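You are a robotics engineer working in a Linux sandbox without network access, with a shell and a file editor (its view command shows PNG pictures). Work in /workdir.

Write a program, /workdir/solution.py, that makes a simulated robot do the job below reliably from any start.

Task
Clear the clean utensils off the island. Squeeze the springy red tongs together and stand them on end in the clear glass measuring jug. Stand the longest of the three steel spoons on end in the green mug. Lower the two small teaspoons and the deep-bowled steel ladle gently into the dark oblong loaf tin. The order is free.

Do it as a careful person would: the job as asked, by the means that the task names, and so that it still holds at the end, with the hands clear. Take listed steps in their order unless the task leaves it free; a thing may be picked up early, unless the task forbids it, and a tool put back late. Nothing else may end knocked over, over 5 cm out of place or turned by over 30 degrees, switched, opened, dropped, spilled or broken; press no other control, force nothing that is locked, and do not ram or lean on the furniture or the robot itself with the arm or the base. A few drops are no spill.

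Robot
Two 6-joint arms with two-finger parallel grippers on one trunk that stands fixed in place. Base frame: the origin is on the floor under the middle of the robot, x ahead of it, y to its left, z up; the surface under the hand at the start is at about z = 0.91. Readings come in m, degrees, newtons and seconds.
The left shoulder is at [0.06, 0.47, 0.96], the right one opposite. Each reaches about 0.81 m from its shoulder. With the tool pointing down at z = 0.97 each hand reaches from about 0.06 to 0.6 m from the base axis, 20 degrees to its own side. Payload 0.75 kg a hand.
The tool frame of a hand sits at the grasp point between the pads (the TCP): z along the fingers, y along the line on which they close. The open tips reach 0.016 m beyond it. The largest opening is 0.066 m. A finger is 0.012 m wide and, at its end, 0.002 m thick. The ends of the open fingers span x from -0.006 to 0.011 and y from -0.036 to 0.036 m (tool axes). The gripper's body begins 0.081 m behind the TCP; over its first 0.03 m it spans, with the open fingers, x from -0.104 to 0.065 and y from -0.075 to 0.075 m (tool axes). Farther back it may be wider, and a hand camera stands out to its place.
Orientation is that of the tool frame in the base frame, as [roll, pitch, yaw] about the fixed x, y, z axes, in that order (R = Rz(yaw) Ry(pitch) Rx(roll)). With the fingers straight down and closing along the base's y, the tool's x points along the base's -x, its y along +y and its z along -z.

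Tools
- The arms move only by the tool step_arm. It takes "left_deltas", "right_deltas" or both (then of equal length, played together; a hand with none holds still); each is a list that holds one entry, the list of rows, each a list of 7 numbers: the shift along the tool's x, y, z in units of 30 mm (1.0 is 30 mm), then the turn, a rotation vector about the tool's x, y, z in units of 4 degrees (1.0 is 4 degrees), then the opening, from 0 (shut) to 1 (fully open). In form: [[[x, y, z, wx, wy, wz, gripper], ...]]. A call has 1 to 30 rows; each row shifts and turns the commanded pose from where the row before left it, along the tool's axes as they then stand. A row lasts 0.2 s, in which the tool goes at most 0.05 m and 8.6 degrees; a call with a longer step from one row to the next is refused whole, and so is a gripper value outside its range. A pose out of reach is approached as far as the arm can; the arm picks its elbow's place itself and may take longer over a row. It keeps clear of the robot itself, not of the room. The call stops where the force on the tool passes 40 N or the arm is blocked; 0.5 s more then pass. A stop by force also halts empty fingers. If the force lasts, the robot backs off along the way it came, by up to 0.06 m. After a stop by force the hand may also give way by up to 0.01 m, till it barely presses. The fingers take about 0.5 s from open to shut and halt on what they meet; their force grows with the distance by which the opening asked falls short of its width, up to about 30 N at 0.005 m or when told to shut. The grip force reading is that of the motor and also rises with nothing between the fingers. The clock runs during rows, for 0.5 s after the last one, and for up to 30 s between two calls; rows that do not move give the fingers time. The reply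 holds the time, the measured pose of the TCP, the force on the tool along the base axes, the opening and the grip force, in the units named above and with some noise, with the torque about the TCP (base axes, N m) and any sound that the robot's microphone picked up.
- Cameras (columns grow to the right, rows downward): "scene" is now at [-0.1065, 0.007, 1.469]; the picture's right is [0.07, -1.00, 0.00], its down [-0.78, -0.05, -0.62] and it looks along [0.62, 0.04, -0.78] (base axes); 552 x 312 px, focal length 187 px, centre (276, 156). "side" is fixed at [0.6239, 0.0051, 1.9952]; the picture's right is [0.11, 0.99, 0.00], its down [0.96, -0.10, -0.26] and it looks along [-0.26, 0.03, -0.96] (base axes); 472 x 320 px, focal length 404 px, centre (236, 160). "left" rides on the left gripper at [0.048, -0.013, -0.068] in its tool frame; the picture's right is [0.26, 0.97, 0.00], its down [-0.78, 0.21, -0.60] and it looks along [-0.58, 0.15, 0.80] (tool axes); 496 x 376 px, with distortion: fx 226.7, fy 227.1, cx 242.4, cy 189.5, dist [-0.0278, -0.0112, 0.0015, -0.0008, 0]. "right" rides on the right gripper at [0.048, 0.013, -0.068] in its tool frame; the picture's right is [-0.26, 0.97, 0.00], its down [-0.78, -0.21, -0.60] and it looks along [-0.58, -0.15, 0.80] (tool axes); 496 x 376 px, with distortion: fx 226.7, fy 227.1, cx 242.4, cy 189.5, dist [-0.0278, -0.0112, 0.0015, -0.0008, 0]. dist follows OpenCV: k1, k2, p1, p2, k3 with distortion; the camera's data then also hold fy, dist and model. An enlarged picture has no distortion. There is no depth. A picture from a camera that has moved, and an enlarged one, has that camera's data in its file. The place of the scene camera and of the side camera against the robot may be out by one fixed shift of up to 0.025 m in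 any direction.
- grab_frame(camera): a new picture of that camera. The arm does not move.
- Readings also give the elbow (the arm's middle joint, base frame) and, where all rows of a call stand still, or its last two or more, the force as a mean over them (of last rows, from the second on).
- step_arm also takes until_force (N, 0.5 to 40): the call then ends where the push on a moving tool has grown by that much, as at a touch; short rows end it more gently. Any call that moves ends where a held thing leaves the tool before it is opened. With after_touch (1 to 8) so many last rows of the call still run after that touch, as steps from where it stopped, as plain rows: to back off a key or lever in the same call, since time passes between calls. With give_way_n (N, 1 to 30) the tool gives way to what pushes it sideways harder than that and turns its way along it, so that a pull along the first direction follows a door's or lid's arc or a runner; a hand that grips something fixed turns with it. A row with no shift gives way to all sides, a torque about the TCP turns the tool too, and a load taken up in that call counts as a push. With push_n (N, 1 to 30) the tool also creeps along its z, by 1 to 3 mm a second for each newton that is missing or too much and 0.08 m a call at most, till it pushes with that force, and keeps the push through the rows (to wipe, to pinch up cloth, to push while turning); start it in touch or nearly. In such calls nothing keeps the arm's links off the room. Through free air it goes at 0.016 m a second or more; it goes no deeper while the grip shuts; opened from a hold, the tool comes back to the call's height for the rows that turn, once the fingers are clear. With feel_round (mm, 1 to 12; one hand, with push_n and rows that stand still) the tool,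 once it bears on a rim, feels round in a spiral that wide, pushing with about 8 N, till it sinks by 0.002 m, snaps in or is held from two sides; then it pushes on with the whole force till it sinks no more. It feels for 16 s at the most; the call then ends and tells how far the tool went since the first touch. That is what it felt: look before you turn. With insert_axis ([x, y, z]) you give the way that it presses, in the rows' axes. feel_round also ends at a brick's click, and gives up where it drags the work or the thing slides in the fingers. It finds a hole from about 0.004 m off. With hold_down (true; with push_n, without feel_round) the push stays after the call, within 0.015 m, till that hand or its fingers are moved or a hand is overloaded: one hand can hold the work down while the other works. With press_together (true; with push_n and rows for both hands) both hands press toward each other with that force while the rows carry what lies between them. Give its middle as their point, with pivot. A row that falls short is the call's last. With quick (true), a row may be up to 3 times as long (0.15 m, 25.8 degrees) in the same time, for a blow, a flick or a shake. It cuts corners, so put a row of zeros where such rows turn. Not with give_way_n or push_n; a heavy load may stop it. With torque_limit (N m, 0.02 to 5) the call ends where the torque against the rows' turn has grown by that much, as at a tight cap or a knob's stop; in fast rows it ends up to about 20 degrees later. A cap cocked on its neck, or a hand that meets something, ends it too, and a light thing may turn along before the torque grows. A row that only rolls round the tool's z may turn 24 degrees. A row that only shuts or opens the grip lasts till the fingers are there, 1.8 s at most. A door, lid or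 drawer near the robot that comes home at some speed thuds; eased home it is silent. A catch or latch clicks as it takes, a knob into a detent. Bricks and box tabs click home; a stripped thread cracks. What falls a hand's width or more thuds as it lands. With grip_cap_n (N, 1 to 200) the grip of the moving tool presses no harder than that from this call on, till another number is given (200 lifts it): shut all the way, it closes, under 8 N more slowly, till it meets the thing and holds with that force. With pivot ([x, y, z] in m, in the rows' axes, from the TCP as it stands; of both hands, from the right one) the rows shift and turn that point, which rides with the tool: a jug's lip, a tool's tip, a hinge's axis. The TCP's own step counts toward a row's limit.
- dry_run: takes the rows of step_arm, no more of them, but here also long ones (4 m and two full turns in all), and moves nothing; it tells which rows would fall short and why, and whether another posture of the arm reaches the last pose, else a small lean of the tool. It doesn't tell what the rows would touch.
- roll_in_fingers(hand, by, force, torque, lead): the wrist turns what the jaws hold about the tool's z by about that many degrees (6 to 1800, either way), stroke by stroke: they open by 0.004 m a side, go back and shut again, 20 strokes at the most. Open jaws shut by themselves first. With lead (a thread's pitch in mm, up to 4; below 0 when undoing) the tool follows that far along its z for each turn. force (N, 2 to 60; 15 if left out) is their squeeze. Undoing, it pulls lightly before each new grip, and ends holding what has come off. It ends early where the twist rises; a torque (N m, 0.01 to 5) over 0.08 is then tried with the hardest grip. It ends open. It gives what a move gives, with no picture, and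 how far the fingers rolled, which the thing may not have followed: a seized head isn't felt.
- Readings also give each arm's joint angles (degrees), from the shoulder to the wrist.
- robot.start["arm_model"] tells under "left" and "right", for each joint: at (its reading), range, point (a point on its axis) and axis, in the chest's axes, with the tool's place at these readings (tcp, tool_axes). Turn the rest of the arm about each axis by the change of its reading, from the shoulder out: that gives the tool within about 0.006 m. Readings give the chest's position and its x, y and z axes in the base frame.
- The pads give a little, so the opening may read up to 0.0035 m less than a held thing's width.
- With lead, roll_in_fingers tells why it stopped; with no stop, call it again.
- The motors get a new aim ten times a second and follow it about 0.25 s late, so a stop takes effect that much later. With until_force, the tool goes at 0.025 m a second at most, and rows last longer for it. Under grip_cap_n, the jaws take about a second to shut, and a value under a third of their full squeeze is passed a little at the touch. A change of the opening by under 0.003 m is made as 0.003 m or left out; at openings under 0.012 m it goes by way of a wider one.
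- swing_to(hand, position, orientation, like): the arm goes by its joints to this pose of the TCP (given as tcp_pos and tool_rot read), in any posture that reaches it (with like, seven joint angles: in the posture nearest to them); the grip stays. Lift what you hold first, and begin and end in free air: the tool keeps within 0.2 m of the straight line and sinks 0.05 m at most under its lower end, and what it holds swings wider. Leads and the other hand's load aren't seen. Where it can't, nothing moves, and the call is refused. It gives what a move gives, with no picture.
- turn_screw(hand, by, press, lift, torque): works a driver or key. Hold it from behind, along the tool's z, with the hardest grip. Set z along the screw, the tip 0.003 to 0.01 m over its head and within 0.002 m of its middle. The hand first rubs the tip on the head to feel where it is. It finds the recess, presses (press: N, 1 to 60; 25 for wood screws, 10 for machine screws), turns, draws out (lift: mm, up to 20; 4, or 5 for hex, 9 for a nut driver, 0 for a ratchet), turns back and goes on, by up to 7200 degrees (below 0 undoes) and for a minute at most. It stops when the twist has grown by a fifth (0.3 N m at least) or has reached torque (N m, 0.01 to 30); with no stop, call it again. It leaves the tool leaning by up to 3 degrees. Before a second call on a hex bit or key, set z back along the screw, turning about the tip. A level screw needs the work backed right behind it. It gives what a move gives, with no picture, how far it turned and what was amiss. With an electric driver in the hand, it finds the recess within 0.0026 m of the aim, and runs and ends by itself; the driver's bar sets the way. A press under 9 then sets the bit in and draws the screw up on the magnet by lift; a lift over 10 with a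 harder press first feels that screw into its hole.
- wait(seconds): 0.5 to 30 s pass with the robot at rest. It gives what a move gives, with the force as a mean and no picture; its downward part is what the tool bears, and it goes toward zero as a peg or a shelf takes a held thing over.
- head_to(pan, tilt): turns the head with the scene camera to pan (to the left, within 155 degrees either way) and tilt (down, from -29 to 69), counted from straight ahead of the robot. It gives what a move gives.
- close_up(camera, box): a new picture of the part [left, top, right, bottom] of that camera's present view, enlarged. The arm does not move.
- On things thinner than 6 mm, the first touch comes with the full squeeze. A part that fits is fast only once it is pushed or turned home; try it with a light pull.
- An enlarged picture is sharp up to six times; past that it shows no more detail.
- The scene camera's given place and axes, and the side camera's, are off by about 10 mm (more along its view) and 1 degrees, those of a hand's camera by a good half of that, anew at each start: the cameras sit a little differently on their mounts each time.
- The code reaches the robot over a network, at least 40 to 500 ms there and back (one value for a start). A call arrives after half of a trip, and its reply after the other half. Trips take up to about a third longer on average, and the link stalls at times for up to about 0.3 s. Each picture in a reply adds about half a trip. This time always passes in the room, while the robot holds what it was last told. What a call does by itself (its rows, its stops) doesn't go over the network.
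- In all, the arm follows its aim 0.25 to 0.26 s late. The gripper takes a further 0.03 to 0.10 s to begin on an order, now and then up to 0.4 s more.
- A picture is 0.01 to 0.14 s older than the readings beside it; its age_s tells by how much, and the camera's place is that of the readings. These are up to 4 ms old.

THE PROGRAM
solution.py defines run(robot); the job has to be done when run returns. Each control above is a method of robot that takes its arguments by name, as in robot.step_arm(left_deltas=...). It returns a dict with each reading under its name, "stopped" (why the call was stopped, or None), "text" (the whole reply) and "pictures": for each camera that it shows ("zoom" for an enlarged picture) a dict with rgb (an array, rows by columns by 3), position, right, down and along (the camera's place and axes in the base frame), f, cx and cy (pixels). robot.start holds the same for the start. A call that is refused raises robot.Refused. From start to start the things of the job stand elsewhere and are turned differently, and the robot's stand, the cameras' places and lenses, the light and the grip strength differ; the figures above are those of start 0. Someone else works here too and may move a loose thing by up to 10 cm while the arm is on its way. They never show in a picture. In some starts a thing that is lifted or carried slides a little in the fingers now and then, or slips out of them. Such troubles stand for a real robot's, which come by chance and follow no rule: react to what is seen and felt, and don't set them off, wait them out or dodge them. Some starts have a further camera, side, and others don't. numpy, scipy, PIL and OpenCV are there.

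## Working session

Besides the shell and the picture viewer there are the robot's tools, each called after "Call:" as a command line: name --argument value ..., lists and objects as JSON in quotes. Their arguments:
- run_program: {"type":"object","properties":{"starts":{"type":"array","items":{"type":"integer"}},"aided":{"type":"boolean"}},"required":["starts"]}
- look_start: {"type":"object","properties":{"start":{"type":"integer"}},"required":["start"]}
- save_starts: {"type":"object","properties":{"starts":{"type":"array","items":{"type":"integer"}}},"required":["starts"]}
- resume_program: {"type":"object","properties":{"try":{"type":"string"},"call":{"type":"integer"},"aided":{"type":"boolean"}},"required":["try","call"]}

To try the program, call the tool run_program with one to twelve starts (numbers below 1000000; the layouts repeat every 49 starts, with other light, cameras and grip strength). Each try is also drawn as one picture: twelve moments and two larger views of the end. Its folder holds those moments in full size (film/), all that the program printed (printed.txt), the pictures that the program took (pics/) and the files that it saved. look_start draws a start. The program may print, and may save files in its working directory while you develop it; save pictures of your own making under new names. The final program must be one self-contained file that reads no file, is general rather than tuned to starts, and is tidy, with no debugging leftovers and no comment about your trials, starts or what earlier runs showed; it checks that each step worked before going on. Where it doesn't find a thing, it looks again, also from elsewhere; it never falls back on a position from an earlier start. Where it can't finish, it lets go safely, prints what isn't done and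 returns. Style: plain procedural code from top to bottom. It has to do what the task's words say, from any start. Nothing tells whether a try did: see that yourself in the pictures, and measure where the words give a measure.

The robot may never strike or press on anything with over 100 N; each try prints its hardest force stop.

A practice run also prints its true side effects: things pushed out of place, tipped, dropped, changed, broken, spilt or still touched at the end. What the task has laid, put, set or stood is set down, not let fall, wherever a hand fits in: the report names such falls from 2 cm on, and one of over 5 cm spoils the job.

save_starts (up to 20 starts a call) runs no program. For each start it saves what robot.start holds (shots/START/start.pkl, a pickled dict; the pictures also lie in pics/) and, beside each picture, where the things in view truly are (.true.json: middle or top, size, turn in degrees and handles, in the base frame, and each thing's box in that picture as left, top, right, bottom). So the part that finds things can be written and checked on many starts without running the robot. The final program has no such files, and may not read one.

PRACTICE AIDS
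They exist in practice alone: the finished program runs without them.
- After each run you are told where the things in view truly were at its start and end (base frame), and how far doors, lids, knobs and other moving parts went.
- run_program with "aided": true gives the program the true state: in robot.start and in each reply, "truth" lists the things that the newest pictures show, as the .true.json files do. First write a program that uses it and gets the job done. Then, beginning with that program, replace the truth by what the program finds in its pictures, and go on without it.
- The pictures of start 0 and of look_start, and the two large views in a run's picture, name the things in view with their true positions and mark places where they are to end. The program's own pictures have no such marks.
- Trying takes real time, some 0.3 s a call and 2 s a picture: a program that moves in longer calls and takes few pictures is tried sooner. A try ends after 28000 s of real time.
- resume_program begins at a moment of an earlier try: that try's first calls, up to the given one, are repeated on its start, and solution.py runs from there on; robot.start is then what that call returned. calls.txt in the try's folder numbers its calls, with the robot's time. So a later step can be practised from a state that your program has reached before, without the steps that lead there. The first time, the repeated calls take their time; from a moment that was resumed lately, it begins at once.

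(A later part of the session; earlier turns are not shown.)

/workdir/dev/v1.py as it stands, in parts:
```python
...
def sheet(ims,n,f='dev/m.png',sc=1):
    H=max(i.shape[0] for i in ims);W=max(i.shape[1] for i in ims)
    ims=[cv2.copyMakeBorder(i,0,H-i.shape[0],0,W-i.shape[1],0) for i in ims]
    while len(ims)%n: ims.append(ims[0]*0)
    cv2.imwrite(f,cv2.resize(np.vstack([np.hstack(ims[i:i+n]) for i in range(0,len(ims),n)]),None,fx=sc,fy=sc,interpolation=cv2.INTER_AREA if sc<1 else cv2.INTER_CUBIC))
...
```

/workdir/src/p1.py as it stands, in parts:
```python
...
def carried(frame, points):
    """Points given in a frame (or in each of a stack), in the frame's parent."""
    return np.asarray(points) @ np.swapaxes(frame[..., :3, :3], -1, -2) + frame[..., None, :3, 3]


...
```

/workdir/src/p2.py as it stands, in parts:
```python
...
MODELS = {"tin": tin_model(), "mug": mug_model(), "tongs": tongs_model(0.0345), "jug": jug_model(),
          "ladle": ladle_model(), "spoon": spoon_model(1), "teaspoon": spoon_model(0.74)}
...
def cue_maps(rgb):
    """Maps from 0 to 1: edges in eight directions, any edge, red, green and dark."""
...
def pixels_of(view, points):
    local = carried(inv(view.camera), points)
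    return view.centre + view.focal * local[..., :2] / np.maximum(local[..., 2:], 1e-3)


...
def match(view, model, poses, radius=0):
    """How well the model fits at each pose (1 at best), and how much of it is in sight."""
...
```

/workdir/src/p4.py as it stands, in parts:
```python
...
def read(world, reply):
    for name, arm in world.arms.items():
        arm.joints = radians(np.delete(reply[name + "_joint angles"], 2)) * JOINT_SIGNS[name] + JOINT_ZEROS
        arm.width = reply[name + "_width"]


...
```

```bash
cd /workdir; cat src/p6.py src/p7.py
```

```text
# ---------------------------------------------------------------- looking

COUNTS = {"tin": 1, "mug": 1, "tongs": 1, "jug": 1, "ladle": 1, "spoon": 1, "teaspoon": 2}
SURE = {"tin": 0.42, "mug": 0.45, "tongs": 0.36, "jug": 0.26, "ladle": 0.31, "spoon": 0.28, "teaspoon": 0.27}
# Postures of the right arm from which its camera surveys the table; the first angle counts from
# the direction of the things. The left arm mirrors them.
SURVEY_POSTURES = radians([[0, 6, 64, 0, 106, -20], [33, 13, 64, -41, 86, -80], [-32, 24, 52, 50, 81, 115],
                           [-8, -10, 99, 38, 29, 119], [0, 15, 67, 0, 38, 160]])


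def hide_fingers(view, arm):
    for side in (-1, 1):
        corners = [[0.0025 + edge * (0.012 + 0.25 * back), side * (arm.width / 2 + out), 0.021 - back]
                   for back in (0, 0.08) for edge in (-1, 1) for out in (-0.004, 0.008 + 0.3 * back)]
        hide(view, carried(tool_pose(arm), corners))


def hand_camera(arm):
    return tool_pose(arm) @ arm.mount @ arm.seat


def hand_view(world, arm):
    view = make_view(world.robot.grab_frame(camera=arm.name)["pictures"][arm.name], hand_camera(arm))
    hide_fingers(view, arm)
    return view


def close_view(world, point, half_width, arm=None):
    """An enlarged picture round a point, from the head or from this arm's camera."""
    name, camera = (arm.name, hand_camera(arm)) if arm else ("scene", world.head)
    lens = world.robot.start["pictures"][name]
    size = np.array(lens["rgb"].shape[1::-1])
    local = carried(inv(camera), [point])[0]
    half = np.clip(half_width * lens["f"] / max(local[2], 0.05) / size[0], 1 / 12, 0.49) * size
    middle = np.clip([lens["cx"], lens["cy"]] + lens["f"] * local[:2] / max(local[2], 0.05), half, size - half)
    box = [int(round(value)) for value in np.r_[middle - half, middle + half]]
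    view = make_view(world.robot.close_up(camera=name, box=box)["pictures"]["zoom"], camera)
    if arm:
        hide_fingers(view, arm)
    return view


def hide_known(view, things):
    for thing in things:
        hide_thing(view, thing)
    return view


def fresh(view):
    return SimpleNamespace(**{**vars(view), "seen": view.seen.copy()})


def of_kind(world, *kinds):
    return [thing for thing in world.things if thing.kind in kinds]


def forget(world, thing):
    world.things = [other for other in world.things if other is not thing]


def collides(world, kind, frame):
    """Whether a thing lying here would reach into the mug or the jug."""
    body = carried(frame, body_points(MODELS[kind]))[:, :2]
    return any(norm(body - vessel.pose[:2, 3], axis=1).min() < 0.028 for vessel in of_kind(world, *ROUND))


def find(world, kind, views, arm=None):
    """Search these views for one more thing of a kind; likely places get a closer look."""
    found = [guess for view in views for guess in candidates(hide_known(fresh(view), world.things), kind, 4)]
    found.sort(key=lambda guess: -guess[1])
    checked = []
    for frame, score in found:
        if score < 0.6 * SURE[kind] or len(checked) == 3 or (checked and checked[0][1] > score + 0.06):
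            break
        if collides(world, kind, frame) or any(
                norm(place_of(frame) - place_of(other)) < 0.01 and frame[:3, 0] @ other[:3, 0] > 0.9
                for other, _ in checked):
            continue
        view = close_view(world, place_of(frame) + [0, 0, RIM.get(kind, 0.02) / 2], 0.23, arm)
        checked.append(fit_lying(hide_known(view, world.things), kind, frame, 0.004))
        checked.sort(key=lambda guess: -guess[1])
    note("find", kind, arm and arm.name, [round(s, 2) for _, s in found][:4], [round(s, 2) for _, s in checked], checked and np.round(place_of(checked[0][0]), 3))  #DEV
    if checked and checked[0][1] > SURE[kind]:
        world.things.append(SimpleNamespace(kind=kind, pose=checked[0][0], placed=False))


def missing(world):
    return [kind for kind, count in COUNTS.items() for _ in range(count - len(of_kind(world, kind)))]


def overviews(world):
    return [close_view(world, [0.5, y, TABLE], 0.47) for y in (-0.2, 0.2)]


def level_head(world):
    """Take the head camera's true height from the size at which it sees the tin."""
    views = overviews(world)
    for _ in range(2):
        found = [guess for view in views for guess in candidates(view, "tin", 2)]
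        if not found:
            return views
        guess = max(found, key=lambda guess: guess[1])[0]
        view = close_view(world, place_of(guess) + [0, 0, 0.05], 0.23)
        frame, score = max((fit_lying(view, "tin", guess, 0.006, 0.025) for _ in range(3)), key=lambda fit: fit[1])
        world.head = lifted(world.head, TABLE - frame[2, 3])
        for view in views:
            view.camera = world.head
        note("level", round(score, 2), round(frame[2, 3] - TABLE, 4))  #DEV
        if score > SURE["tin"]:
            break
    return views


def survey(world, views):
    """Bring the map up to date: confirm what was on the table and search for what is missing."""
    world.views = views
    filled = [VESSEL_FOR[thing.kind] for thing in world.things if thing.placed and VESSEL_FOR[thing.kind] in ROUND]
    for thing in [thing for thing in world.things if not thing.placed and thing.kind not in filled]:
        covers = [other for other in world.things if other.kind in ("tin", "mug") or other.placed]
        view = max(views, key=lambda view: match(view, MODELS[thing.kind], facing(view, thing.kind, thing.pose))[1])
        frame, score = fit_lying(hide_known(fresh(view), covers if thing.kind not in VESSELS else []), thing.kind,
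                                 thing.pose, 0.003)
        if score < 0.85 * SURE[thing.kind] or norm(place_of(frame) - place_of(thing.pose)) > 0.008:
            note("lost", thing.kind, round(score, 2), np.round(place_of(frame) - place_of(thing.pose), 4))  #DEV
            forget(world, thing)
    for kind in missing(world):
        find(world, kind, views)


def survey_postures(world, arm):
    middle = np.mean([place_of(thing.pose) for thing in world.things] + [[0.45, 0.2 * SIDE[arm.name], 0]], 0)
    bearing = np.arctan2(*(middle - shoulder(arm))[1::-1])
    return SURVEY_POSTURES * [-SIDE[arm.name], 1, 1, -SIDE[arm.name], 1, -SIDE[arm.name]] + [bearing, 0, 0, 0, 0, 0]


def take_sighting(world, arm):
    view = hand_view(world, arm)
    points, quality = register(view, [thing for thing in world.things if not thing.placed])
    note("sighting", arm.name, round(quality, 2), len(points), np.round(place_of(view.camera) - place_of(hand_camera(arm)), 4))  #DEV
    if quality > 0.27 and len(points) >= 10:
        local = carried(inv(view.camera), points)
        arm.sightings.append((arm.joints, points, local[:, :2] / local[:, 2:]))
        calibrate(arm)


def calibrate_arm(world, arm):
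    for posture in survey_postures(world, arm):
        move(world, arm, [posture], 0.95)
        take_sighting(world, arm)
    stand_by(world, arm)
    take_sighting(world, arm)
    if len(arm.sightings) < 3:
        raise Trouble(f"the {arm.name} hand's camera doesn't see what the head camera sees")


def hover_over(world, arm, point):
    """Hold the hand camera high over a point, or as near to that as the arm comes."""
    way = np.asarray(point)[:2] - shoulder(arm)[:2]
    bearing, distance = np.arctan2(way[1], way[0]), np.clip(norm(way) - 0.08, 0.25, 0.48)
    tool = pose(*shoulder(arm)[:2], yaw=bearing) @ pose(distance, 0, TABLE + 0.22, roll=pi, yaw=pi)
    arm.opening = FULLY_OPEN
    travel(world, arm, np.clip(joints_for(arm, tool @ pose(pitch=radians(15))), JOINT_LOW, JOINT_HIGH))


def look_around(world):
    """Search with the hand cameras for what the head camera can't find."""
    for arm in world.arms.values():
        for x, y in ((0.5, 0.3), (0.45, 0.05), (0.3, 0.15)):
            if missing(world):
                hover_over(world, arm, [x, y * SIDE[arm.name]])
                view = hand_view(world, arm)
                for kind in missing(world):
                    find(world, kind, [view], arm)
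        stand_by(world, arm)


def stand_by(world, arm, watched=(0.5, 0.0, TABLE)):
    """Wait at the side, out of the head camera's view, with the hand camera on a point."""
    spot = np.array([0.3, 0.44 * SIDE[arm.name], 1.23])
    x, y, z = watched - spot
    tool = pose(*spot, pitch=pi / 2 + np.arctan2(-z, np.hypot(x, y)) + radians(30), yaw=np.arctan2(y, x))
    tool = tool @ pose(roll=radians(10) * SIDE[arm.name])
    goal = np.clip(joints_for(arm, tool), JOINT_LOW, JOINT_HIGH)
    arm.opening = FULLY_OPEN
    if abs(goal - arm.joints).max() > radians(7):
        travel(world, arm, goal)


# ---------------------------------------------------------------- picking and placing

def look_again(world, arm, item, spread):
    view = hide_known(hand_view(world, arm), of_kind(world, "tin", "mug"))
    frame, score = fit_lying(view, item.kind, item.pose, spread)
    note("look", spread, item.kind, round(score, 2), np.round(place_of(frame) - place_of(item.pose), 4))  #DEV
    keep("look", views=[view], kind=item.kind, pose=frame, guess=item.pose, score=score, spread=spread)  #DEV
    if score < 0.85 * SURE[item.kind] or norm(place_of(frame) - place_of(item.pose)) > 2.5 * spread:
        forget(world, item)
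        raise Trouble(f"the {item.kind} is not where it was")
    item.pose = frame


def check_grip(arm, item, hold):
    if not 0.002 < arm.width < hold.width:
        raise Trouble(f"the fingers aren't holding the {item.kind}")


def pick(world, plan, item):
    """Grip the item and lift it; gives its pose in the hand."""
    arm, hold = plan.arm, plan.hold

    def grasp():
        return grasp_pose(item.pose, hold, plan.flip, plan.grasp)

    travel(world, arm, joints_for(arm, look_poses(item.pose, grasp(), plan.flip)[0]))
    look_again(world, arm, item, 0.01)
    arm.opening = hold.opening + 0.006
    move_straight(world, arm, look_poses(item.pose, grasp(), plan.flip)[1])
    look_again(world, arm, item, 0.004)
    arm.opening = hold.opening
    for height in (0.03, 0.013):
        move_straight(world, arm, lifted(grasp(), height), 0.2)
        note("down", np.round(place_of(tool_pose(arm)) - place_of(lifted(grasp(), height)), 4))  #DEV
        if norm(place_of(tool_pose(arm)) - place_of(lifted(grasp(), height))) > 0.013:
            raise Trouble(f"something is in the fingers' way to the {item.kind}")
    tips = carried(tool_pose(arm), line([-0.0045, 0.0095] * 2, np.repeat([-0.5, 0.5], 2) * arm.opening, FINGER_LENGTH))
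    floor = item.pose[2, 3] + (0.005 if item.kind == "tongs" else 0)
    left = lower(world, arm, tool_pose(arm)[2, 3] - tips[:, 2].min() + floor)
    tool = tool_pose(arm)
    note("touch", round(left, 4), np.round(place_of(tool) - place_of(grasp()), 4))  #DEV
    if left > 0.007:
        raise Trouble(f"the fingers didn't get down beside the {item.kind}")
    set_opening(world, arm, 0)
    note("shut", arm.width, np.round(place_of(tool_pose(arm)) - place_of(tool), 4))  #DEV
    check_grip(arm, item, hold)
    arm.load, arm.grip = item, inv(tool) @ item.pose if hold.leg else in_hand(tool, item.pose)
    keep("grip", arm=arm.name, kind=item.kind, grip=arm.grip, tool=tool)  #DEV


def rise(world, arm, height):
    move_straight(world, arm, lifted(tool_pose(arm), height), 0.4)


def let_go(world, arm, opening):
    arm.load.pose, arm.load = tool_pose(arm) @ arm.grip, None
    set_opening(world, arm, opening, 4)


def lay_down(world, arm, spot, opening):
    """Put what the hand holds on this spot of the table."""
    item, rest = arm.load, spot @ inv(arm.grip)
    if norm((place_of(rest) - place_of(tool_pose(arm)))[:2]) > 0.02:
        travel(world, arm, joints_for(arm, lifted(rest, 0.05)), item, arm.grip)
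    move_straight(world, arm, lifted(rest, 0.014), 0.25)
    lower(world, arm, rest[2, 3] + 0.001)
    let_go(world, arm, opening)
    item.pose = spot
    rise(world, arm, 0.11)


def shift(world, item, vessel):
    """Move an item that is hemmed in or too far away to where it can be gripped well."""
    spot = free_spot(world, item, vessel, world.views)
    plan = plan_shift(world, item, spot)
    note("shift", item.kind, np.round(place_of(item.pose), 3), np.round(place_of(spot), 3), round(plan.cost, 1), plan.cost < 1e9 and (plan.arm.name, plan.flip, plan.hold.leg, np.round(plan.grasp, 3)))  #DEV
    if plan.cost > 80:
        raise Trouble(f"neither hand can get at the {item.kind}")
    pick(world, plan, item)
    rise(world, plan.arm, 0.03)
    lay_down(world, plan.arm, spot, plan.hold.release)


def place(world, plan, item, vessel):
    arm, hold, grip = plan.arm, plan.hold, plan.arm.grip
    helper = next(other for other in world.arms.values() if other is not arm)
    stages, cost = plan_placing(world, arm, item, vessel, grip, plan.choice)
    note("placing", round(cost, 1), np.round(degrees(joints_for(arm, stages[::2] @ inv(grip)))).tolist())  #DEV
    travel(world, arm, joints_for(arm, stages[0] @ inv(grip)), item, grip)
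    check_grip(arm, item, hold)
    focus = place_of(vessel.pose) + [0, 0, RIM[vessel.kind] + 0.03]
    views = [close_view(world, focus, 0.27), close_view(world, focus, 0.2, helper), hand_view(world, arm)]
    keep("above", views=views, kind=item.kind, vessel=vessel, tool=tool_pose(arm), grip=grip, width=arm.width, before=world.before)  #DEV
    note("above", arm.width, np.round(place_of(tool_pose(arm) @ grip) - place_of(stages[0]), 4))  #DEV
    rest = stages[2] @ inv(grip)
    move_straight(world, arm, stages[1] @ inv(grip), 0.25)
    move_straight(world, arm, lifted(rest, 0.016), 0.2)
    left = lower(world, arm, rest[2, 3] + 0.003)
    note("set down", round(left, 4), np.round(place_of(tool_pose(arm)) - place_of(rest), 4), arm.width)  #DEV
    check_grip(arm, item, hold)
    let_go(world, arm, hold.release)
    item.placed = True
    if vessel.kind == "tin":
        rise(world, arm, 0.11)
    else:
        move_straight(world, arm, tool_pose(arm) @ pose(z=-0.07), 0.3)
    set_opening(world, arm, FULLY_OPEN)  #DEV
    own = hand_view(world, arm)  #DEV
    stand_by(world, arm)
    views = [close_view(world, focus, 0.27), close_view(world, focus, 0.2, helper), own]
    keep("after", views=views, kind=item.kind, vessel=vessel, pose=item.pose, before=world.before)  #DEV


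def put_away(world, item, vessel):
    plan = plan_job(world, item, vessel)
    note("plan", item.kind, round(plan.cost, 1), round(plan.picking, 1), plan.cost < 1e9 and (plan.arm.name, plan.flip, round(plan.grasp[0], 3), np.round(degrees(plan.grasp[1:]))))  #DEV
    if plan.picking > (11, 25, 60)[min(world.shifts.count(item.kind), 2)]:
        world.shifts.append(item.kind)
        return shift(world, item, vessel)
    if plan.cost > 150:
        raise Trouble(f"neither arm can take the {item.kind} to the {vessel.kind}")
    helper = next(other for other in world.arms.values() if other is not plan.arm)
    focus = place_of(vessel.pose) + [0, 0, RIM[vessel.kind] + 0.03]
    stand_by(world, helper, focus)
    world.before = [close_view(world, focus, 0.27), close_view(world, focus, 0.2, helper)]
    pick(world, plan, item)
    rise(world, plan.arm, 0.11)
    check_grip(plan.arm, item, plan.hold)
    keep("lifted", views=[hand_view(world, plan.arm)], kind=item.kind, tool=tool_pose(plan.arm), grip=plan.arm.grip, width=plan.arm.width)  #DEV
    place(world, plan, item, vessel)


def clear_hands(world):
    """Put back what a hand still holds and take both arms out of the way."""
    for arm in world.arms.values():
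        if arm.load and arm.width > 0.002:
            rise(world, arm, over(TABLE + 0.12, tool_pose(arm)[2, 3]))
            lay_down(world, arm, arm.load.pose, HOLDS[arm.load.kind].opening)
        elif arm.load:
            forget(world, arm.load)
            arm.load = None
        if arm.opening < 0.01:
            set_opening(world, arm, arm.width + 0.014)
        if tool_pose(arm)[2, 3] < TABLE + 0.1:
            rise(world, arm, TABLE + 0.13 - tool_pose(arm)[2, 3])
        stand_by(world, arm)


def set_up(robot):
    world = SimpleNamespace(robot=robot, things=[], arms={}, shifts=[], failures=[])
    for name in SIDE:
        tool = pose(*robot.start[name + "_tcp_pos"], *radians(robot.start[name + "_tool_rot"]))
        world.arms[name] = SimpleNamespace(
            name=name, base=np.eye(4), offsets=np.zeros(6), seat=np.eye(4), sightings=[], load=None, grip=None,
            mount=inv(tool) @ given_camera(robot.start["pictures"][name]), opening=FULLY_OPEN, directions=np.zeros(6))
    read(world, robot.start)
    for arm in world.arms.values():
        arm.aim = arm.joints
        stand_by(world, arm)
    robot.head_to(pan=0, tilt=45)
    world.head = given_camera(robot.grab_frame(camera="scene")["pictures"]["scene"])
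    return world


def next_item(world):
    """The utensil to do next: those for the tin first, and one that gave trouble after the others."""
    waiting = [thing for kind, vessel in VESSEL_FOR.items() for thing in of_kind(world, kind)
               if not thing.placed and of_kind(world, vessel) and world.failures.count(kind) < 4 * COUNTS[kind]]
    return min(waiting, key=lambda thing: world.failures.count(thing.kind) // (2 * COUNTS[thing.kind]), default=None)


def run(robot):
    world = set_up(robot)
    survey(world, level_head(world))
    keep("map", things=world.things, head=world.head)  #DEV
    for arm in world.arms.values():
        calibrate_arm(world, arm)
        note("arm", np.round(degrees(arm.offsets), 1), np.round(place_of(arm.seat), 4))  #DEV
        keep("arm", arm=arm)  #DEV
    searches = 0
    for _ in range(30):
        item = next_item(world)
        if item is None and (not missing(world) or searches == 2):
            break
        try:
            if item:
                put_away(world, item, of_kind(world, VESSEL_FOR[item.kind])[0])
            else:
                searches += 1
                look_around(world)
                continue
        except Trouble as trouble:
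            note("TROUBLE", trouble)  #DEV
            world.failures.append(item and item.kind)
        clear_hands(world)
        survey(world, overviews(world))
    for kind, vessel in VESSEL_FOR.items():
        if sum(thing.placed for thing in of_kind(world, kind)) < COUNTS[kind]:
            print(f"Not done: a {kind} is not in the {vessel}.")
```

```bash
cd /workdir; for f in dev/build.sh dev/v1.py dev/sm.sh dev/tr.py dev/tt.py dev/ab.py dev/mo.py dev/pl.py dev/fake.py; do echo "=== $f"; cat $f; done; ls runs/008_start0 runs/008_start0/film
```

```text
=== dev/build.sh
#!/bin/bash
cd /workdir
if [ "$1" = final ]; then cat src/p[1-9].py | grep -v '#DEV' > solution.py; else cat src/p[1-9].py dev/wrap.py > solution.py; fi
python -m py_compile solution.py && wc -l solution.py; rm -rf __pycache__
=== dev/v1.py
import sys,glob,pickle,time
exec(''.join(open(f).read() for f in sorted(glob.glob('src/p[1-9].py'))))
def note(*a): print('   ',*a)
def keep(*a,**k): pass
np.set_printoptions(precision=1,suppress=True,linewidth=200)
NAMES={'loaf tin':'tin','mug':'mug','tongs':'tongs','measuring jug':'jug','sauce ladle':'ladle','spoon':'spoon','teaspoon':'teaspoon'}
def truths(lists):
    T={}
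    for L in lists:
        for t in L:
            k=NAMES.get(t['name'])
            if k in ROUND:
                if 'top' in t: T[k]=SimpleNamespace(kind=k,pose=pose(*t['top'][:2],TABLE))
            elif k and 'centre' in t:
                P=pose(*t['centre'][:2],TABLE,yaw=radians(t['yaw']))
                if k=='tongs': P=P@pose(-0.0075,-0.0145)
                T[k+str(np.round(t['centre'][:2],2))]=SimpleNamespace(kind=k,pose=P)
    return list(T.values())
def draw(view,things,col=(0,255,255),im=None):
    if im is None: im=view.rgb[:,:,::-1].copy()
    for t in things:
        for u in pixels_of(view,outline(view,t)):
            if abs(u).max()<3000: cv2.circle(im,(int(u[0]),int(u[1])),1,col,-1)
    return im
def sheet(ims,n,f='dev/m.png',sc=1):
    H=max(i.shape[0] for i in ims);W=max(i.shape[1] for i in ims)
    ims=[cv2.copyMakeBorder(i,0,H-i.shape[0],0,W-i.shape[1],0) for i in ims]
    while len(ims)%n: ims.append(ims[0]*0)
    cv2.imwrite(f,cv2.resize(np.vstack([np.hstack(ims[i:i+n]) for i in range(0,len(ims),n)]),None,fx=sc,fy=sc,interpolation=cv2.INTER_AREA if sc<1 else cv2.INTER_CUBIC))
def joints_of(h,r): return radians(np.delete(r[h+'_joint angles'],2))*JOINT_SIGNS[h]+JOINT_ZEROS
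def read_pose(h,r): return pose(*r[h+'_tcp_pos'],*radians(r[h+'_tool_rot']))
=== dev/sm.sh
#!/bin/bash
# summary of notes
for d in "$@"; do echo "== $d"; grep -E 'TROUBLE|STOP|lost|shift|Error|find.*(left|right)' $d/notes.txt | cut -c1-170; done
=== dev/tr.py
# trace of calls: python dev/tr.py rundir first last
import pickle,sys,numpy as np
from scipy.spatial.transform import Rotation as R
np.set_printoptions(precision=1,suppress=True,linewidth=220)
L=[l for l in pickle.load(open(sys.argv[1]+'/log.pkl','rb')) if l[0]!='keep']
prev=None
for i,(n,kw,r) in enumerate(L):
    if int(sys.argv[2])<=i+1<=int(sys.argv[3]):
        if n=='step_arm':
            h='left' if 'left_deltas' in kw else 'right'; rows=np.array(kw[h+'_deltas'][0])
            Rm=R.from_euler('xyz',prev[h+'_tool_rot'],degrees=True).as_matrix()
            print(i+1,h[0],'n%2d'%len(rows),'cmd',Rm@rows[:,:3].sum(0)*30,'got',(np.array(r[h+'_tcp_pos'])-prev[h+'_tcp_pos'])*1000,'z%.4f'%r[h+'_tcp_pos'][2],'F',np.array(r[h+'_wrist_force']),'w%.4f'%r[h+'_width'],'g',r[h+'_grip_force'],'t%.1f'%(r['time_s']-prev['time_s']),{k:v for k,v in kw.items() if 'deltas' not in k} or '',(r['stopped'] or '')[:int(sys.argv[4]) if len(sys.argv)>4 else 60])
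        else: print(i+1,n,kw)
    if 'left_tcp_pos' in r: prev=r
=== dev/tt.py
# truth changes through a run
import pickle,sys,numpy as np
L=[l for l in pickle.load(open(sys.argv[1]+'/log.pkl','rb')) if l[0]!='keep']
known=[]
for i,(n,kw,r) in enumerate(L):
    for t in r.get('truth',[]):
        if t['name'] in ('teaspoon','spoon','tongs','sauce ladle','loaf tin','mug','measuring jug'):
            c=np.array(t.get('centre',t.get('top'))); key=t['name']+('' if 'centre' in t else ' top')
            if not any(k==key and np.linalg.norm(c-p)<0.002 for k,p in known):
                known.append((key,c))
                if i: print(i+1,n,key,c,t.get('yaw'),t.get('size'))
=== dev/ab.py
exec(open('dev/v1.py').read())
ims=[]
for d in sys.argv[3:]:
    for l in pickle.load(open(d+'/log.pkl','rb')):
        if l[0]=='keep' and l[1]==sys.argv[1] and l[2]['kind'] in sys.argv[2].split(','):
            k=l[2]
            for v in k['views']:
                im=v.rgb[:,:,::-1].copy()
                m=held_model(k['kind']); P=k['tool']@k['grip'] if 'tool' in k else k['pose']
                for u in pixels_of(v,carried(P,m[m[:,7]>0,:3]))[::2]: cv2.circle(im,(int(u[0]),int(u[1])),1,(0,255,255),-1)
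                for u in pixels_of(v,outline(v,k['vessel']))[::2]: cv2.circle(im,(int(u[0]),int(u[1])),1,(255,0,255),-1)
                ims.append(im)
sheet(ims,3,sc=0.9)
=== dev/mo.py
import sys,cv2,numpy as np,os
n=int(sys.argv[1]); sc=float(sys.argv[2])
ims=[]
for f in sys.argv[3:]:
    im=cv2.imread(f)
    if im is None: continue
    im=cv2.resize(im,None,fx=sc,fy=sc,interpolation=cv2.INTER_CUBIC if sc>1 else cv2.INTER_AREA)
    cv2.putText(im,os.path.basename(f)[:-4],(5,16),0,0.5,(0,255,255),1); ims.append(im)
H=max(i.shape[0] for i in ims);W=max(i.shape[1] for i in ims)
ims=[cv2.copyMakeBorder(i,0,H-i.shape[0],0,W-i.shape[1],0) for i in ims]
while len(ims)%n: ims.append(ims[0]*0)
cv2.imwrite('dev/m.png',np.vstack([np.hstack(ims[i:i+n]) for i in range(0,len(ims),n)]))
=== dev/pl.py
exec(open('dev/v1.py').read())
import json
def layout(s):
    T=[]
    for f in glob.glob(f'shots/{s}/pics/*.true.json'):
        j=json.load(open(f)); T.append(j if isinstance(j,list) else j.get('things',j))
    T=truths(T)
    for t in T: t.placed=False
    return T
def arms(): return {h:SimpleNamespace(name=h,base=np.eye(4),offsets=np.zeros(6),joints=radians([-60*SIDE[h],-20,90,0,80,0])) for h in SIDE}
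if __name__=='__main__':
  for s in eval(sys.argv[1]):
    w=SimpleNamespace(things=layout(s),arms=arms()); t0=time.time(); o=''
    for k in("teaspoon","teaspoon","ladle","spoon","tongs"):
        it=[t for t in w.things if t.kind==k and not t.placed]
        if not it or not of_kind(w,VESSEL_FOR[k]): o+=' | none'; continue
        it=it[0]; v=of_kind(w,VESSEL_FOR[k])[0]; p=plan_job(w,it,v)
        if p.picking>14:
            sp=free_spot(w,it,v,[SimpleNamespace(camera=pose(),focal=1,centre=np.zeros(2),seen=np.zeros((9,9),np.float32),cues=np.zeros((12,9,9),np.float32),widened={})]); q=plan_shift(w,it,sp)
            o+=' | SHIFT(%.0f) %s %.0f° %s%d %.1f'%(p.picking,np.round(place_of(sp-it.pose)[:2]*100),degrees(step_between(it.pose,sp)[1][2]),q.arm.name[0],q.hold.leg,q.cost); it.pose=sp; p=plan_job(w,it,v)
        g=in_hand(grasp_pose(it.pose,p.hold,p.flip,p.grasp),it.pose); st,c=plan_placing(w,p.arm,it,v,g,p.choice); it.pose=st[2]; it.placed=True
        o+=' | %s %.0f/%.0f %.0f,%.0f'%(p.arm.name[0],p.picking,c,*degrees(p.grasp[1:3]))
    print('%2d %.0fs'%(s,time.time()-t0)+o,flush=True)
=== dev/fake.py
# survey on recorded pictures
exec(open('dev/v1.py').read())
class Fake:
    def __init__(s,L):
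        s.start=L[0][2]; s.Z=[l[2]['pictures']['zoom'] for l in L if l[0]=='close_up' and l[1]['camera']=='scene']; s.base=[l[2]['pictures']['scene'] for l in L if l[0]=='grab_frame' and l[1]['camera']=='scene'][0]
    def close_up(s,camera,box):
        # stitch from the recorded zooms
        b=s.base; k=552/(box[2]-box[0]); p=dict(b,f=b['f']*k,cx=(b['cx']-box[0])*k,cy=(b['cy']-box[1])*k); out=np.zeros((312,552,3),np.uint8)
        for z in sorted([b]+s.Z,key=lambda z:z['f']):
            a=p['f']/z['f']; M=np.array([[a,0,p['cx']-.5-a*(z['cx']-.5)],[0,a,p['cy']-.5-a*(z['cy']-.5)]])
            im=z['rgb'] if a>0.7 else cv2.GaussianBlur(z['rgb'],(0,0),0.35/a)
            m=cv2.warpAffine(np.ones(im.shape[:2],np.float32),M,(552,312))>.999; out[m]=cv2.warpAffine(im,M,(552,312),flags=cv2.INTER_CUBIC,borderMode=cv2.BORDER_REPLICATE)[m]
        p['rgb']=out; return {'pictures':{'zoom':p}}
def note(*a): N.append(' '.join(str(x).replace('np.float64','').replace('np.float32','') for x in a))
CAM=pickle.load(open('dev/cam006.pkl','rb'))
for d in sorted(glob.glob('runs/006_start*'))[int(sys.argv[1])::2]:
    s=int(d.split('start')[1]); L=pickle.load(open(d+'/log.pkl','rb')); T=truths([l[2].get('truth',[]) for l in L]); N=[]; t0=time.time()
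    r=Fake(L); w=SimpleNamespace(robot=r,things=[],head=given_camera(r.base)); survey(w,level_head(w))
    A=np.array([place_of(t.pose) for t in w.things]); M=[min([u for u in T if u.kind==t.kind],key=lambda u:norm(place_of(u.pose-t.pose))) for t in w.things]; Bm=np.array([place_of(u.pose) for u in M])
    e=(A-Bm)[:,:2]; a=(Bm-Bm.mean(0))[:,:2]; e-=e.mean(0); th=(a[:,0]*e[:,1]-a[:,1]*e[:,0]).sum()/(a*a).sum(); e-=th*a[:,::-1]*[-1,1]
    print(s,'%.0fs'%(time.time()-t0),'missing',missing(w),'err',norm(e,axis=1)*1000,'yaw',np.array([degrees(step_between(t.pose,u.pose)[1][2]) for t,u in zip(w.things,M) if t.kind not in VESSELS]))
    if len(sys.argv)>2 and s in eval(sys.argv[2]): print('\n'.join(N))
runs/008_start0:
calls.txt
film
film.png
log.pkl
notes.txt
pics
printed.txt
solution.py

runs/008_start0/film:
00_0s.png
01_19s.png
02_47s.png
03_72s.png
04_97s.png
05_121s.png
06_160s.png
07_189s.png
08_223s.png
09_266s.png
10_331s.png
11_378s.png
```

```bash
cd /workdir; cat dev/wrap.py; for d in runs/008_start*; do echo "== $d"; grep -E ' look |TROUBLE' $d/notes.txt | cut -c1-120 | grep -B1 -E 'not where' | grep -v '^--'; done
```

```text
import pickle, copy, traceback, time
LOG = []; NOTES = []
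def note(*a):
    NOTES.append("%d " % len([l for l in LOG if l[0] != 'keep']) + " ".join(str(x).replace("np.float64", "").replace("np.float32", "") for x in a))
def slim(x):
    if isinstance(x, SimpleNamespace): return SimpleNamespace(**{k: slim(v) for k, v in vars(x).items() if k not in ("cues", "widened")})
    if isinstance(x, list): return [slim(v) for v in x]
    return copy.deepcopy(x)
def keep(tag, **kw):
    LOG.append(("keep", tag, {k: slim(v) for k, v in kw.items()}))
class Proxy:
    def __init__(s, r): s.r = r; s.start = r.start; s.Refused = r.Refused; LOG.append(("start", {}, r.start))
    def __getattr__(s, n):
        def f(**kw):
            o = getattr(s.r, n)(**kw); LOG.append((n, kw, o))
            if o.get("stopped") and "as much as was asked" not in o["stopped"]: note("STOP", o["stopped"])
            return o
        return f
real_run = run
def run(robot):
    np.set_printoptions(suppress=True, precision=4, linewidth=200)
    try: real_run(Proxy(robot))
    except Exception: print(traceback.format_exc()[-200:]); note(traceback.format_exc())
    finally:
        note("cpu", time.process_time())
        open("notes.txt", "w").write("\n".join(NOTES) + "\n"); pickle.dump(LOG, open("log.pkl", "wb"))
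== runs/008_start0
115 look 0.004 ladle 0.2 [-0.0004  0.0011  0.    ]
115 TROUBLE the ladle is not where it was
129 look 0.004 ladle 0.21 [0.0006 0.0007 0.    ]
129 TROUBLE the ladle is not where it was
== runs/008_start15
116 look 0.004 ladle 0.17 [0.0364 0.0005 0.    ]
116 TROUBLE the ladle is not where it was
== runs/008_start16
128 look 0.01 ladle 0.23 [0.0003 0.0037 0.    ]
128 TROUBLE the ladle is not where it was
161 look 0.01 teaspoon 0.13 [0.0016 0.0027 0.    ]
161 TROUBLE the teaspoon is not where it was
173 look 0.01 teaspoon 0.17 [-0.0096  0.0027  0.    ]
173 TROUBLE the teaspoon is not where it was
221 look 0.004 tongs 0.38 [-0.0036 -0.0125  0.    ]
221 TROUBLE the tongs is not where it was
303 look 0.01 teaspoon 0.11 [-0.054  -0.0274  0.    ]
303 TROUBLE the teaspoon is not where it was
313 look 0.01 teaspoon 0.12 [-0.0547 -0.0123  0.    ]
313 TROUBLE the teaspoon is not where it was
323 look 0.01 teaspoon 0.13 [-0.054  -0.0061  0.    ]
323 TROUBLE the teaspoon is not where it was
== runs/008_start2
185 look 0.004 tongs 0.35 [ 0.0073 -0.0199  0.    ]
185 TROUBLE the tongs is not where it was
== runs/008_start20
50 look 0.004 teaspoon 0.04 [-0.0056 -0.022   0.    ]
50 TROUBLE the teaspoon is not where it was
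242 look 0.01 teaspoon 0.2 [ 0.0085 -0.0006  0.    ]
242 TROUBLE the teaspoon is not where it was
261 look 0.01 teaspoon 0.1 [ 0.0074 -0.0311  0.    ]
261 TROUBLE the teaspoon is not where it was
== runs/008_start25
118 look 0.004 ladle 0.2 [-0.0009  0.0006  0.    ]
118 TROUBLE the ladle is not where it was
129 look 0.01 ladle 0.22 [-0.003  -0.0012  0.    ]
129 TROUBLE the ladle is not where it was
== runs/008_start27
118 look 0.004 ladle 0.19 [-0.0011 -0.0032  0.    ]
118 TROUBLE the ladle is not where it was
131 look 0.004 ladle 0.18 [-0.0018 -0.0018  0.    ]
131 TROUBLE the ladle is not where it was
233 look 0.01 ladle 0.24 [-0.0041 -0.0086  0.    ]
233 TROUBLE the ladle is not where it was
245 look 0.004 ladle 0.19 [-0.0018 -0.0029  0.    ]
245 TROUBLE the ladle is not where it was
== runs/008_start33
142 look 0.004 ladle 0.2 [0.0006 0.0022 0.    ]
142 TROUBLE the ladle is not where it was
157 look 0.004 teaspoon 0.21 [0.0025 0.0045 0.    ]
157 TROUBLE the teaspoon is not where it was
171 look 0.004 ladle 0.19 [0.0005 0.0016 0.    ]
171 TROUBLE the ladle is not where it was
325 look 0.004 ladle 0.19 [0.0006 0.0032 0.    ]
325 TROUBLE the ladle is not where it was
338 look 0.004 ladle 0.2 [0.0013 0.0024 0.    ]
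338 TROUBLE the ladle is not where it was
== runs/008_start41
85 look 0.004 teaspoon 0.15 [-0.0043  0.0257  0.    ]
85 TROUBLE the teaspoon is not where it was
== runs/008_start43
106 look 0.004 ladle 0.21 [-0.0013  0.0056  0.    ]
106 TROUBLE the ladle is not where it was
121 look 0.004 ladle 0.21 [-0.0002  0.0078  0.    ]
121 TROUBLE the ladle is not where it was
223 look 0.004 ladle 0.19 [-0.0002 -0.0072  0.    ]
223 TROUBLE the ladle is not where it was
238 look 0.004 ladle 0.19 [0.0015 0.0067 0.    ]
238 TROUBLE the ladle is not where it was
```

```bash
cd /workdir; export OMP_NUM_THREADS=1 OPENBLAS_NUM_THREADS=1; cat > dev/lk.py <<'E'
exec(open('dev/v1.py').read())
def revive(v):
    v.cues=cue_maps(v.rgb); v.widened={}; return v
ims=[]
for d in sys.argv[3:]:
    for l in pickle.load(open(d+'/log.pkl','rb')):
        if l[0]=='keep' and l[1]=='look' and l[2]['kind'] in sys.argv[1].split(',') and l[2]['score']<float(sys.argv[2]):
            k=l[2]; v=revive(k['views'][0]); im=(v.rgb[:,:,::-1]*(0.6+0.4*v.seen[...,None])).astype(np.uint8)
            m=MODELS[k['kind']]
            for u in pixels_of(v,carried(k['pose'],m[m[:,7]>0,:3])): cv2.circle(im,(int(u[0]),int(u[1])),1,(0,255,255),-1)
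            s,seen=match(v,m,k['pose'])
            cv2.putText(im,'%s %.3f m%.2f seen%.2f l%.2f'%(d[9:],k['spread'],s,seen,k['score']),(5,15),0,0.5,(0,255,255),1)
            ims.append(im)
sheet(ims[:16],4,sc=0.9)
E
python dev/lk.py ladle 0.27 runs/008_start{0,25,27,33,43,16}
```

```text
(no output)
```

View /workdir/dev/m.png

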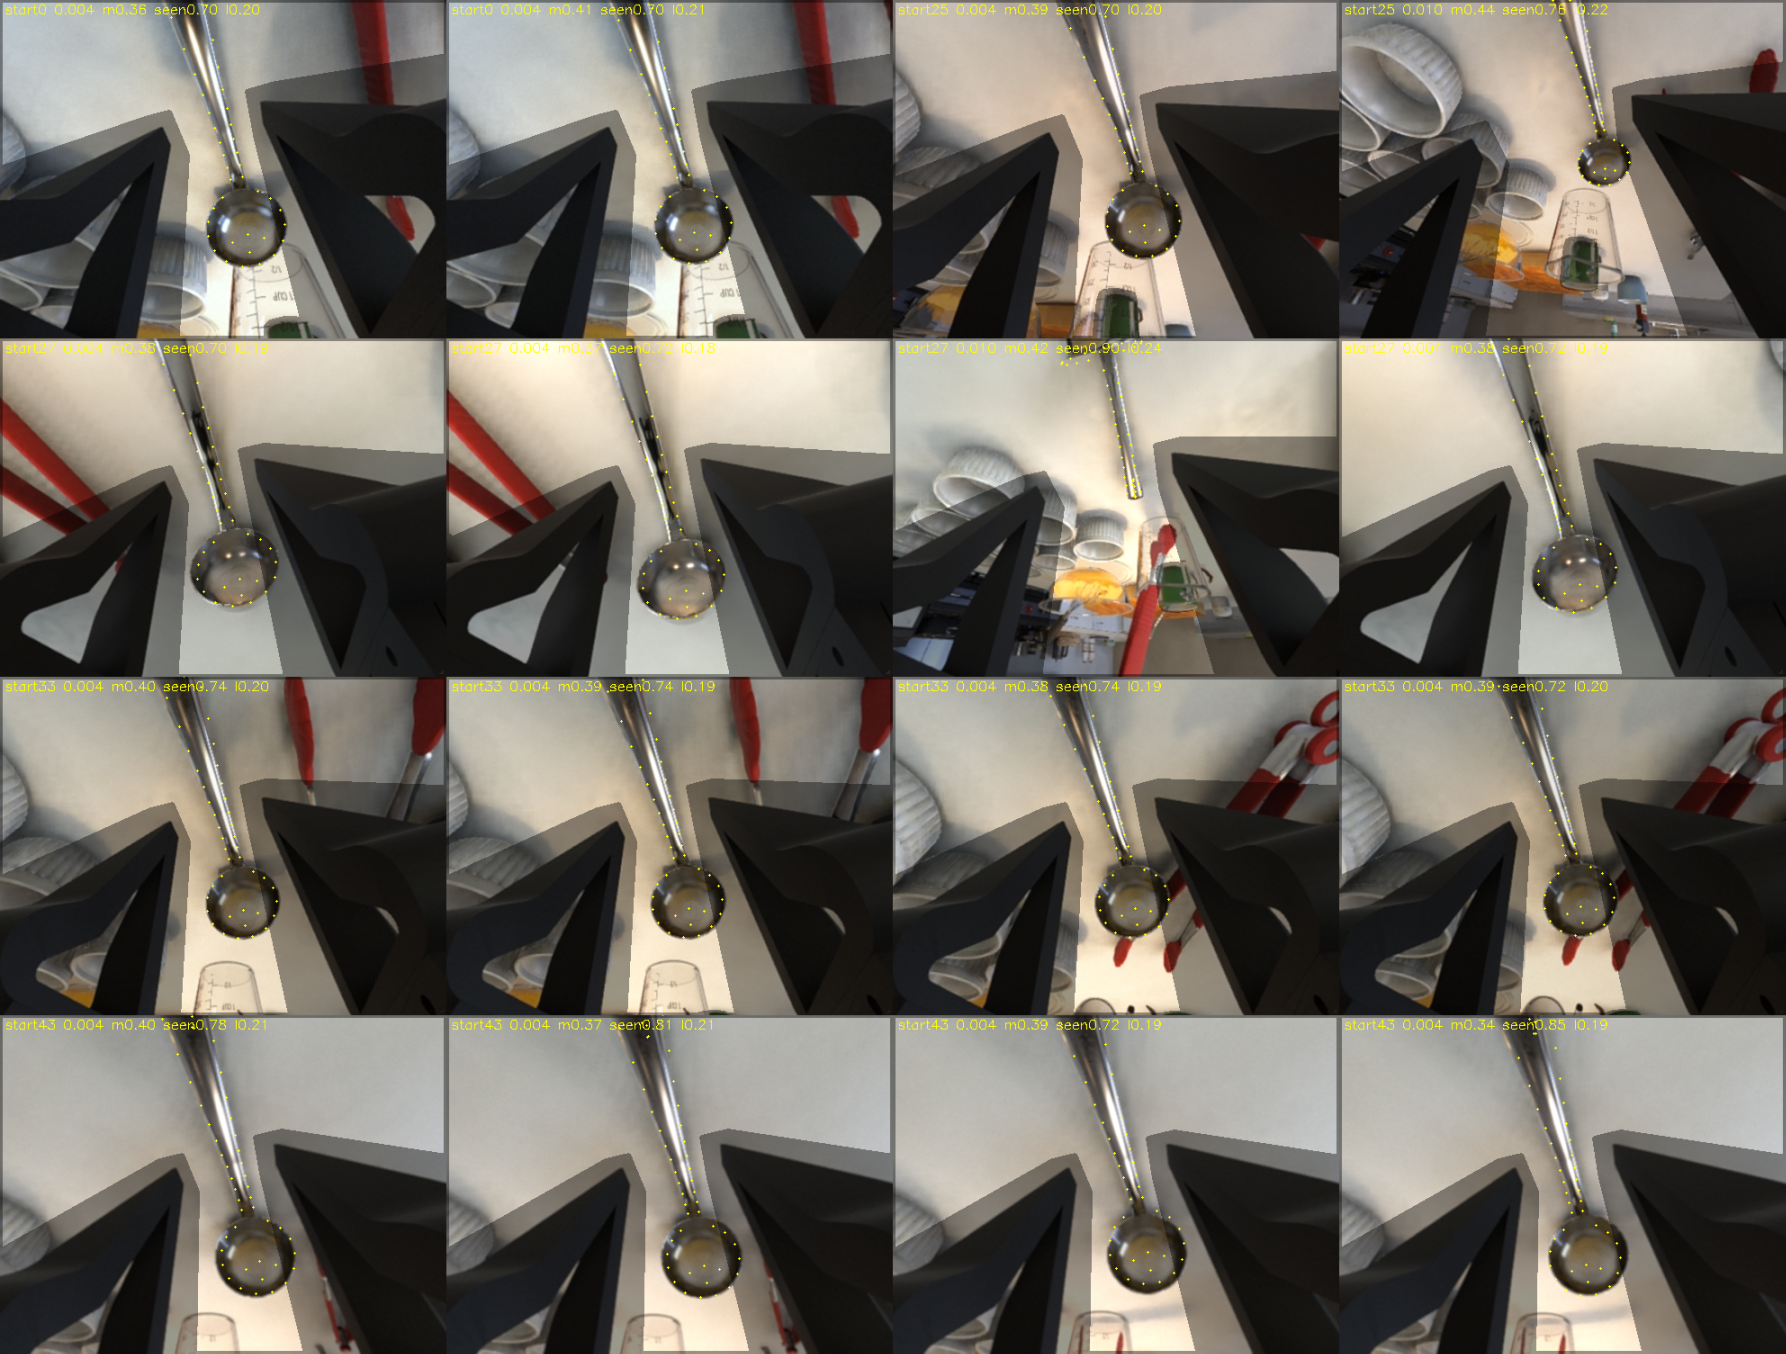

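```bash
cd /workdir; export OMP_NUM_THREADS=1 OPENBLAS_NUM_THREADS=1; python dev/lk.py teaspoon,spoon 0.27 runs/008_start*; dev/sm.sh runs/008_start{16,20,33,43} | cut -c1-150
```

```text
== runs/008_start16
58 STOP stopped in row 1 (left hand): the force on the tool passed its limit at 50 N (the readings are from after the stop); the commanded pose is now
60 STOP stopped in row 7 (left hand): the held thing left the tool; the commanded pose is now the measured one
60 TROUBLE the left arm was stopped in row 7 (left hand): the held thing left the tool; the commanded pose is now the measured one
114 STOP stopped in row 1 (left hand): the force on the tool passed its limit at 62 N (the readings are from after the stop); the commanded pose is no
115 TROUBLE the fingers aren't holding the teaspoon
121 lost teaspoon 0.01 [0.0104 0.0065 0.    ]
128 TROUBLE the ladle is not where it was
150 STOP stopped in row 8 (right hand): the held thing left the tool; the commanded pose is now the measured one
150 TROUBLE the right arm was stopped in row 8 (right hand): the held thing left the tool; the commanded pose is now the measured one
159 shift teaspoon [0.521 0.02  0.91 ] [0.501 0.15  0.91 ] 30.4 ('left', 0, 0, array([-0.02 , -0.12 ,  0.308, -0.029]))
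161 TROUBLE the teaspoon is not where it was
173 TROUBLE the teaspoon is not where it was
213 lost teaspoon 0.12 [ 0.0009 -0.001   0.    ]
217 shift tongs [ 0.474 -0.051  0.91 ] [0.504 0.149 0.91 ] 29.8 ('left', 0, -1, array([-0.026, -0.471,  0.156,  0.063]))
221 TROUBLE the tongs is not where it was
225 lost teaspoon 0.12 [0.0022 0.002  0.    ]
261 lost teaspoon 0.08 [ 0.003  -0.0017  0.    ]
303 TROUBLE the teaspoon is not where it was
313 TROUBLE the teaspoon is not where it was
323 TROUBLE the teaspoon is not where it was
345 STOP stopped in row 1 (left hand): the force on the tool passed its limit at 46 N (the readings are from after the stop); the commanded pose is no
== runs/008_start20
50 TROUBLE the teaspoon is not where it was
73 STOP stopped in row 1 (left hand): the force on the tool passed its limit at 43 N (the readings are from after the stop); the commanded pose is now
176 shift tongs [ 0.42  -0.185  0.91 ] [ 0.48  -0.215  0.91 ] 1.0 ('right', 0, 1, array([ 0.01 ,  0.072, -0.091, -0.002]))
236 find teaspoon left [(0.34), (0.14), (0.12), (0.12)] [(0.29)] [0.618 0.201 0.91 ]
242 TROUBLE the teaspoon is not where it was
252 find teaspoon left [(0.3), (0.15), (0.15), (0.11)] [(0.25)] [0.626 0.197 0.91 ]
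255 find teaspoon left [(0.33), (0.26), (0.25), (0.25)] [(0.33)] [0.615 0.207 0.91 ]
261 TROUBLE the teaspoon is not where it was
== runs/008_start33
55 TROUBLE the fingers aren't holding the teaspoon
61 lost teaspoon 0.02 [0.0066 0.0094 0.    ]
76 STOP stopped in row 5 (left hand): the held thing left the tool; the commanded pose is now the measured one
76 TROUBLE the left arm was stopped in row 5 (left hand): the held thing left the tool; the commanded pose is now the measured one
96 STOP stopped in row 6 (left hand): the held thing left the tool; the commanded pose is now the measured one
96 TROUBLE the left arm was stopped in row 6 (left hand): the held thing left the tool; the commanded pose is now the measured one
100 lost teaspoon 0.14 [-0.0035 -0.0021  0.    ]
132 lost teaspoon 0.14 [-0.0037 -0.0021  0.    ]
142 TROUBLE the ladle is not where it was
157 TROUBLE the teaspoon is not where it was
171 TROUBLE the ladle is not where it was
176 lost teaspoon 0.14 [-0.0037 -0.0021  0.    ]
192 STOP stopped in row 6 (left hand): the held thing left the tool; the commanded pose is now the measured one
192 TROUBLE the left arm was stopped in row 6 (left hand): the held thing left the tool; the commanded pose is now the measured one
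197 lost teaspoon 0.01 [-0.0017  0.0086  0.    ]
232 shift tongs [ 0.502 -0.234  0.91 ] [ 0.522 -0.154  0.91 ] 1.5 ('right', 0, 1, array([0.004, 0.018, 0.046, 0.001]))
250 lost tongs 0.72 [0.0074 0.0047 0.    ]
284 lost ladle 0.48 [ 0.0088 -0.012   0.    ]
325 TROUBLE the ladle is not where it was
338 TROUBLE the ladle is not where it was
== runs/008_start43
57 TROUBLE the fingers aren't holding the teaspoon
106 TROUBLE the ladle is not where it was
121 TROUBLE the ladle is not where it was
163 shift tongs [ 0.435 -0.081  0.91 ] [ 0.485 -0.071  0.91 ] 3.0 ('right', 1, 1, array([ 0.012,  0.291, -0.072, -0.001]))
223 TROUBLE the ladle is not where it was
238 TROUBLE the ladle is not where it was
249 find teaspoon left [(0.26), (0.16), (0.13), (0.13)] [(0.1)] [0.706 0.329 0.91 ]
252 find teaspoon left [(0.28), (0.28), (0.27), (0.16)] [(0.12)] [0.648 0.333 0.91 ]
255 find teaspoon left [(0.17), (0.13), (0.13), (0.09)] [(0.09)] [0.244 0.389 0.91 ]
260 find teaspoon right [(0.31), (0.21), (0.16), (0.14)] [(0.12), (0.04)] [ 0.614 -0.652  0.91 ]
264 find teaspoon right [(0.26), (0.23), (0.17), (0.16)] [(0.24), (0.19)] [ 0.502 -0.299  0.91 ]
269 find teaspoon right [(0.22), (0.2), (0.18), (0.09)] [(0.21), (0.21), (0.17)] [ 0.245 -0.192  0.91 ]
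273 find teaspoon left [(0.27), (0.17), (0.16), (0.15)] [(0.13)] [0.642 0.304 0.91 ]
277 find teaspoon left [(0.31), (0.28), (0.24), (0.15)] [(0.13), (0.13)] [0.647 0.331 0.91 ]
280 find teaspoon left [(0.24), (0.15), (0.13), (0.1)] [(0.11)] [0.245 0.387 0.91 ]
286 find teaspoon right [(0.24), (0.21), (0.2), (0.14)] [(0.21), (0.14), (0.12)] [ 0.501 -0.286  0.91 ]
290 find teaspoon right [(0.26), (0.23), (0.17), (0.17)] [(0.27), (0.23)] [0.251 0.049 0.91 ]
294 find teaspoon right [(0.21), (0.16), (0.15), (0.08)] [(0.2), (0.15)] [ 0.243 -0.187  0.91 ]
```

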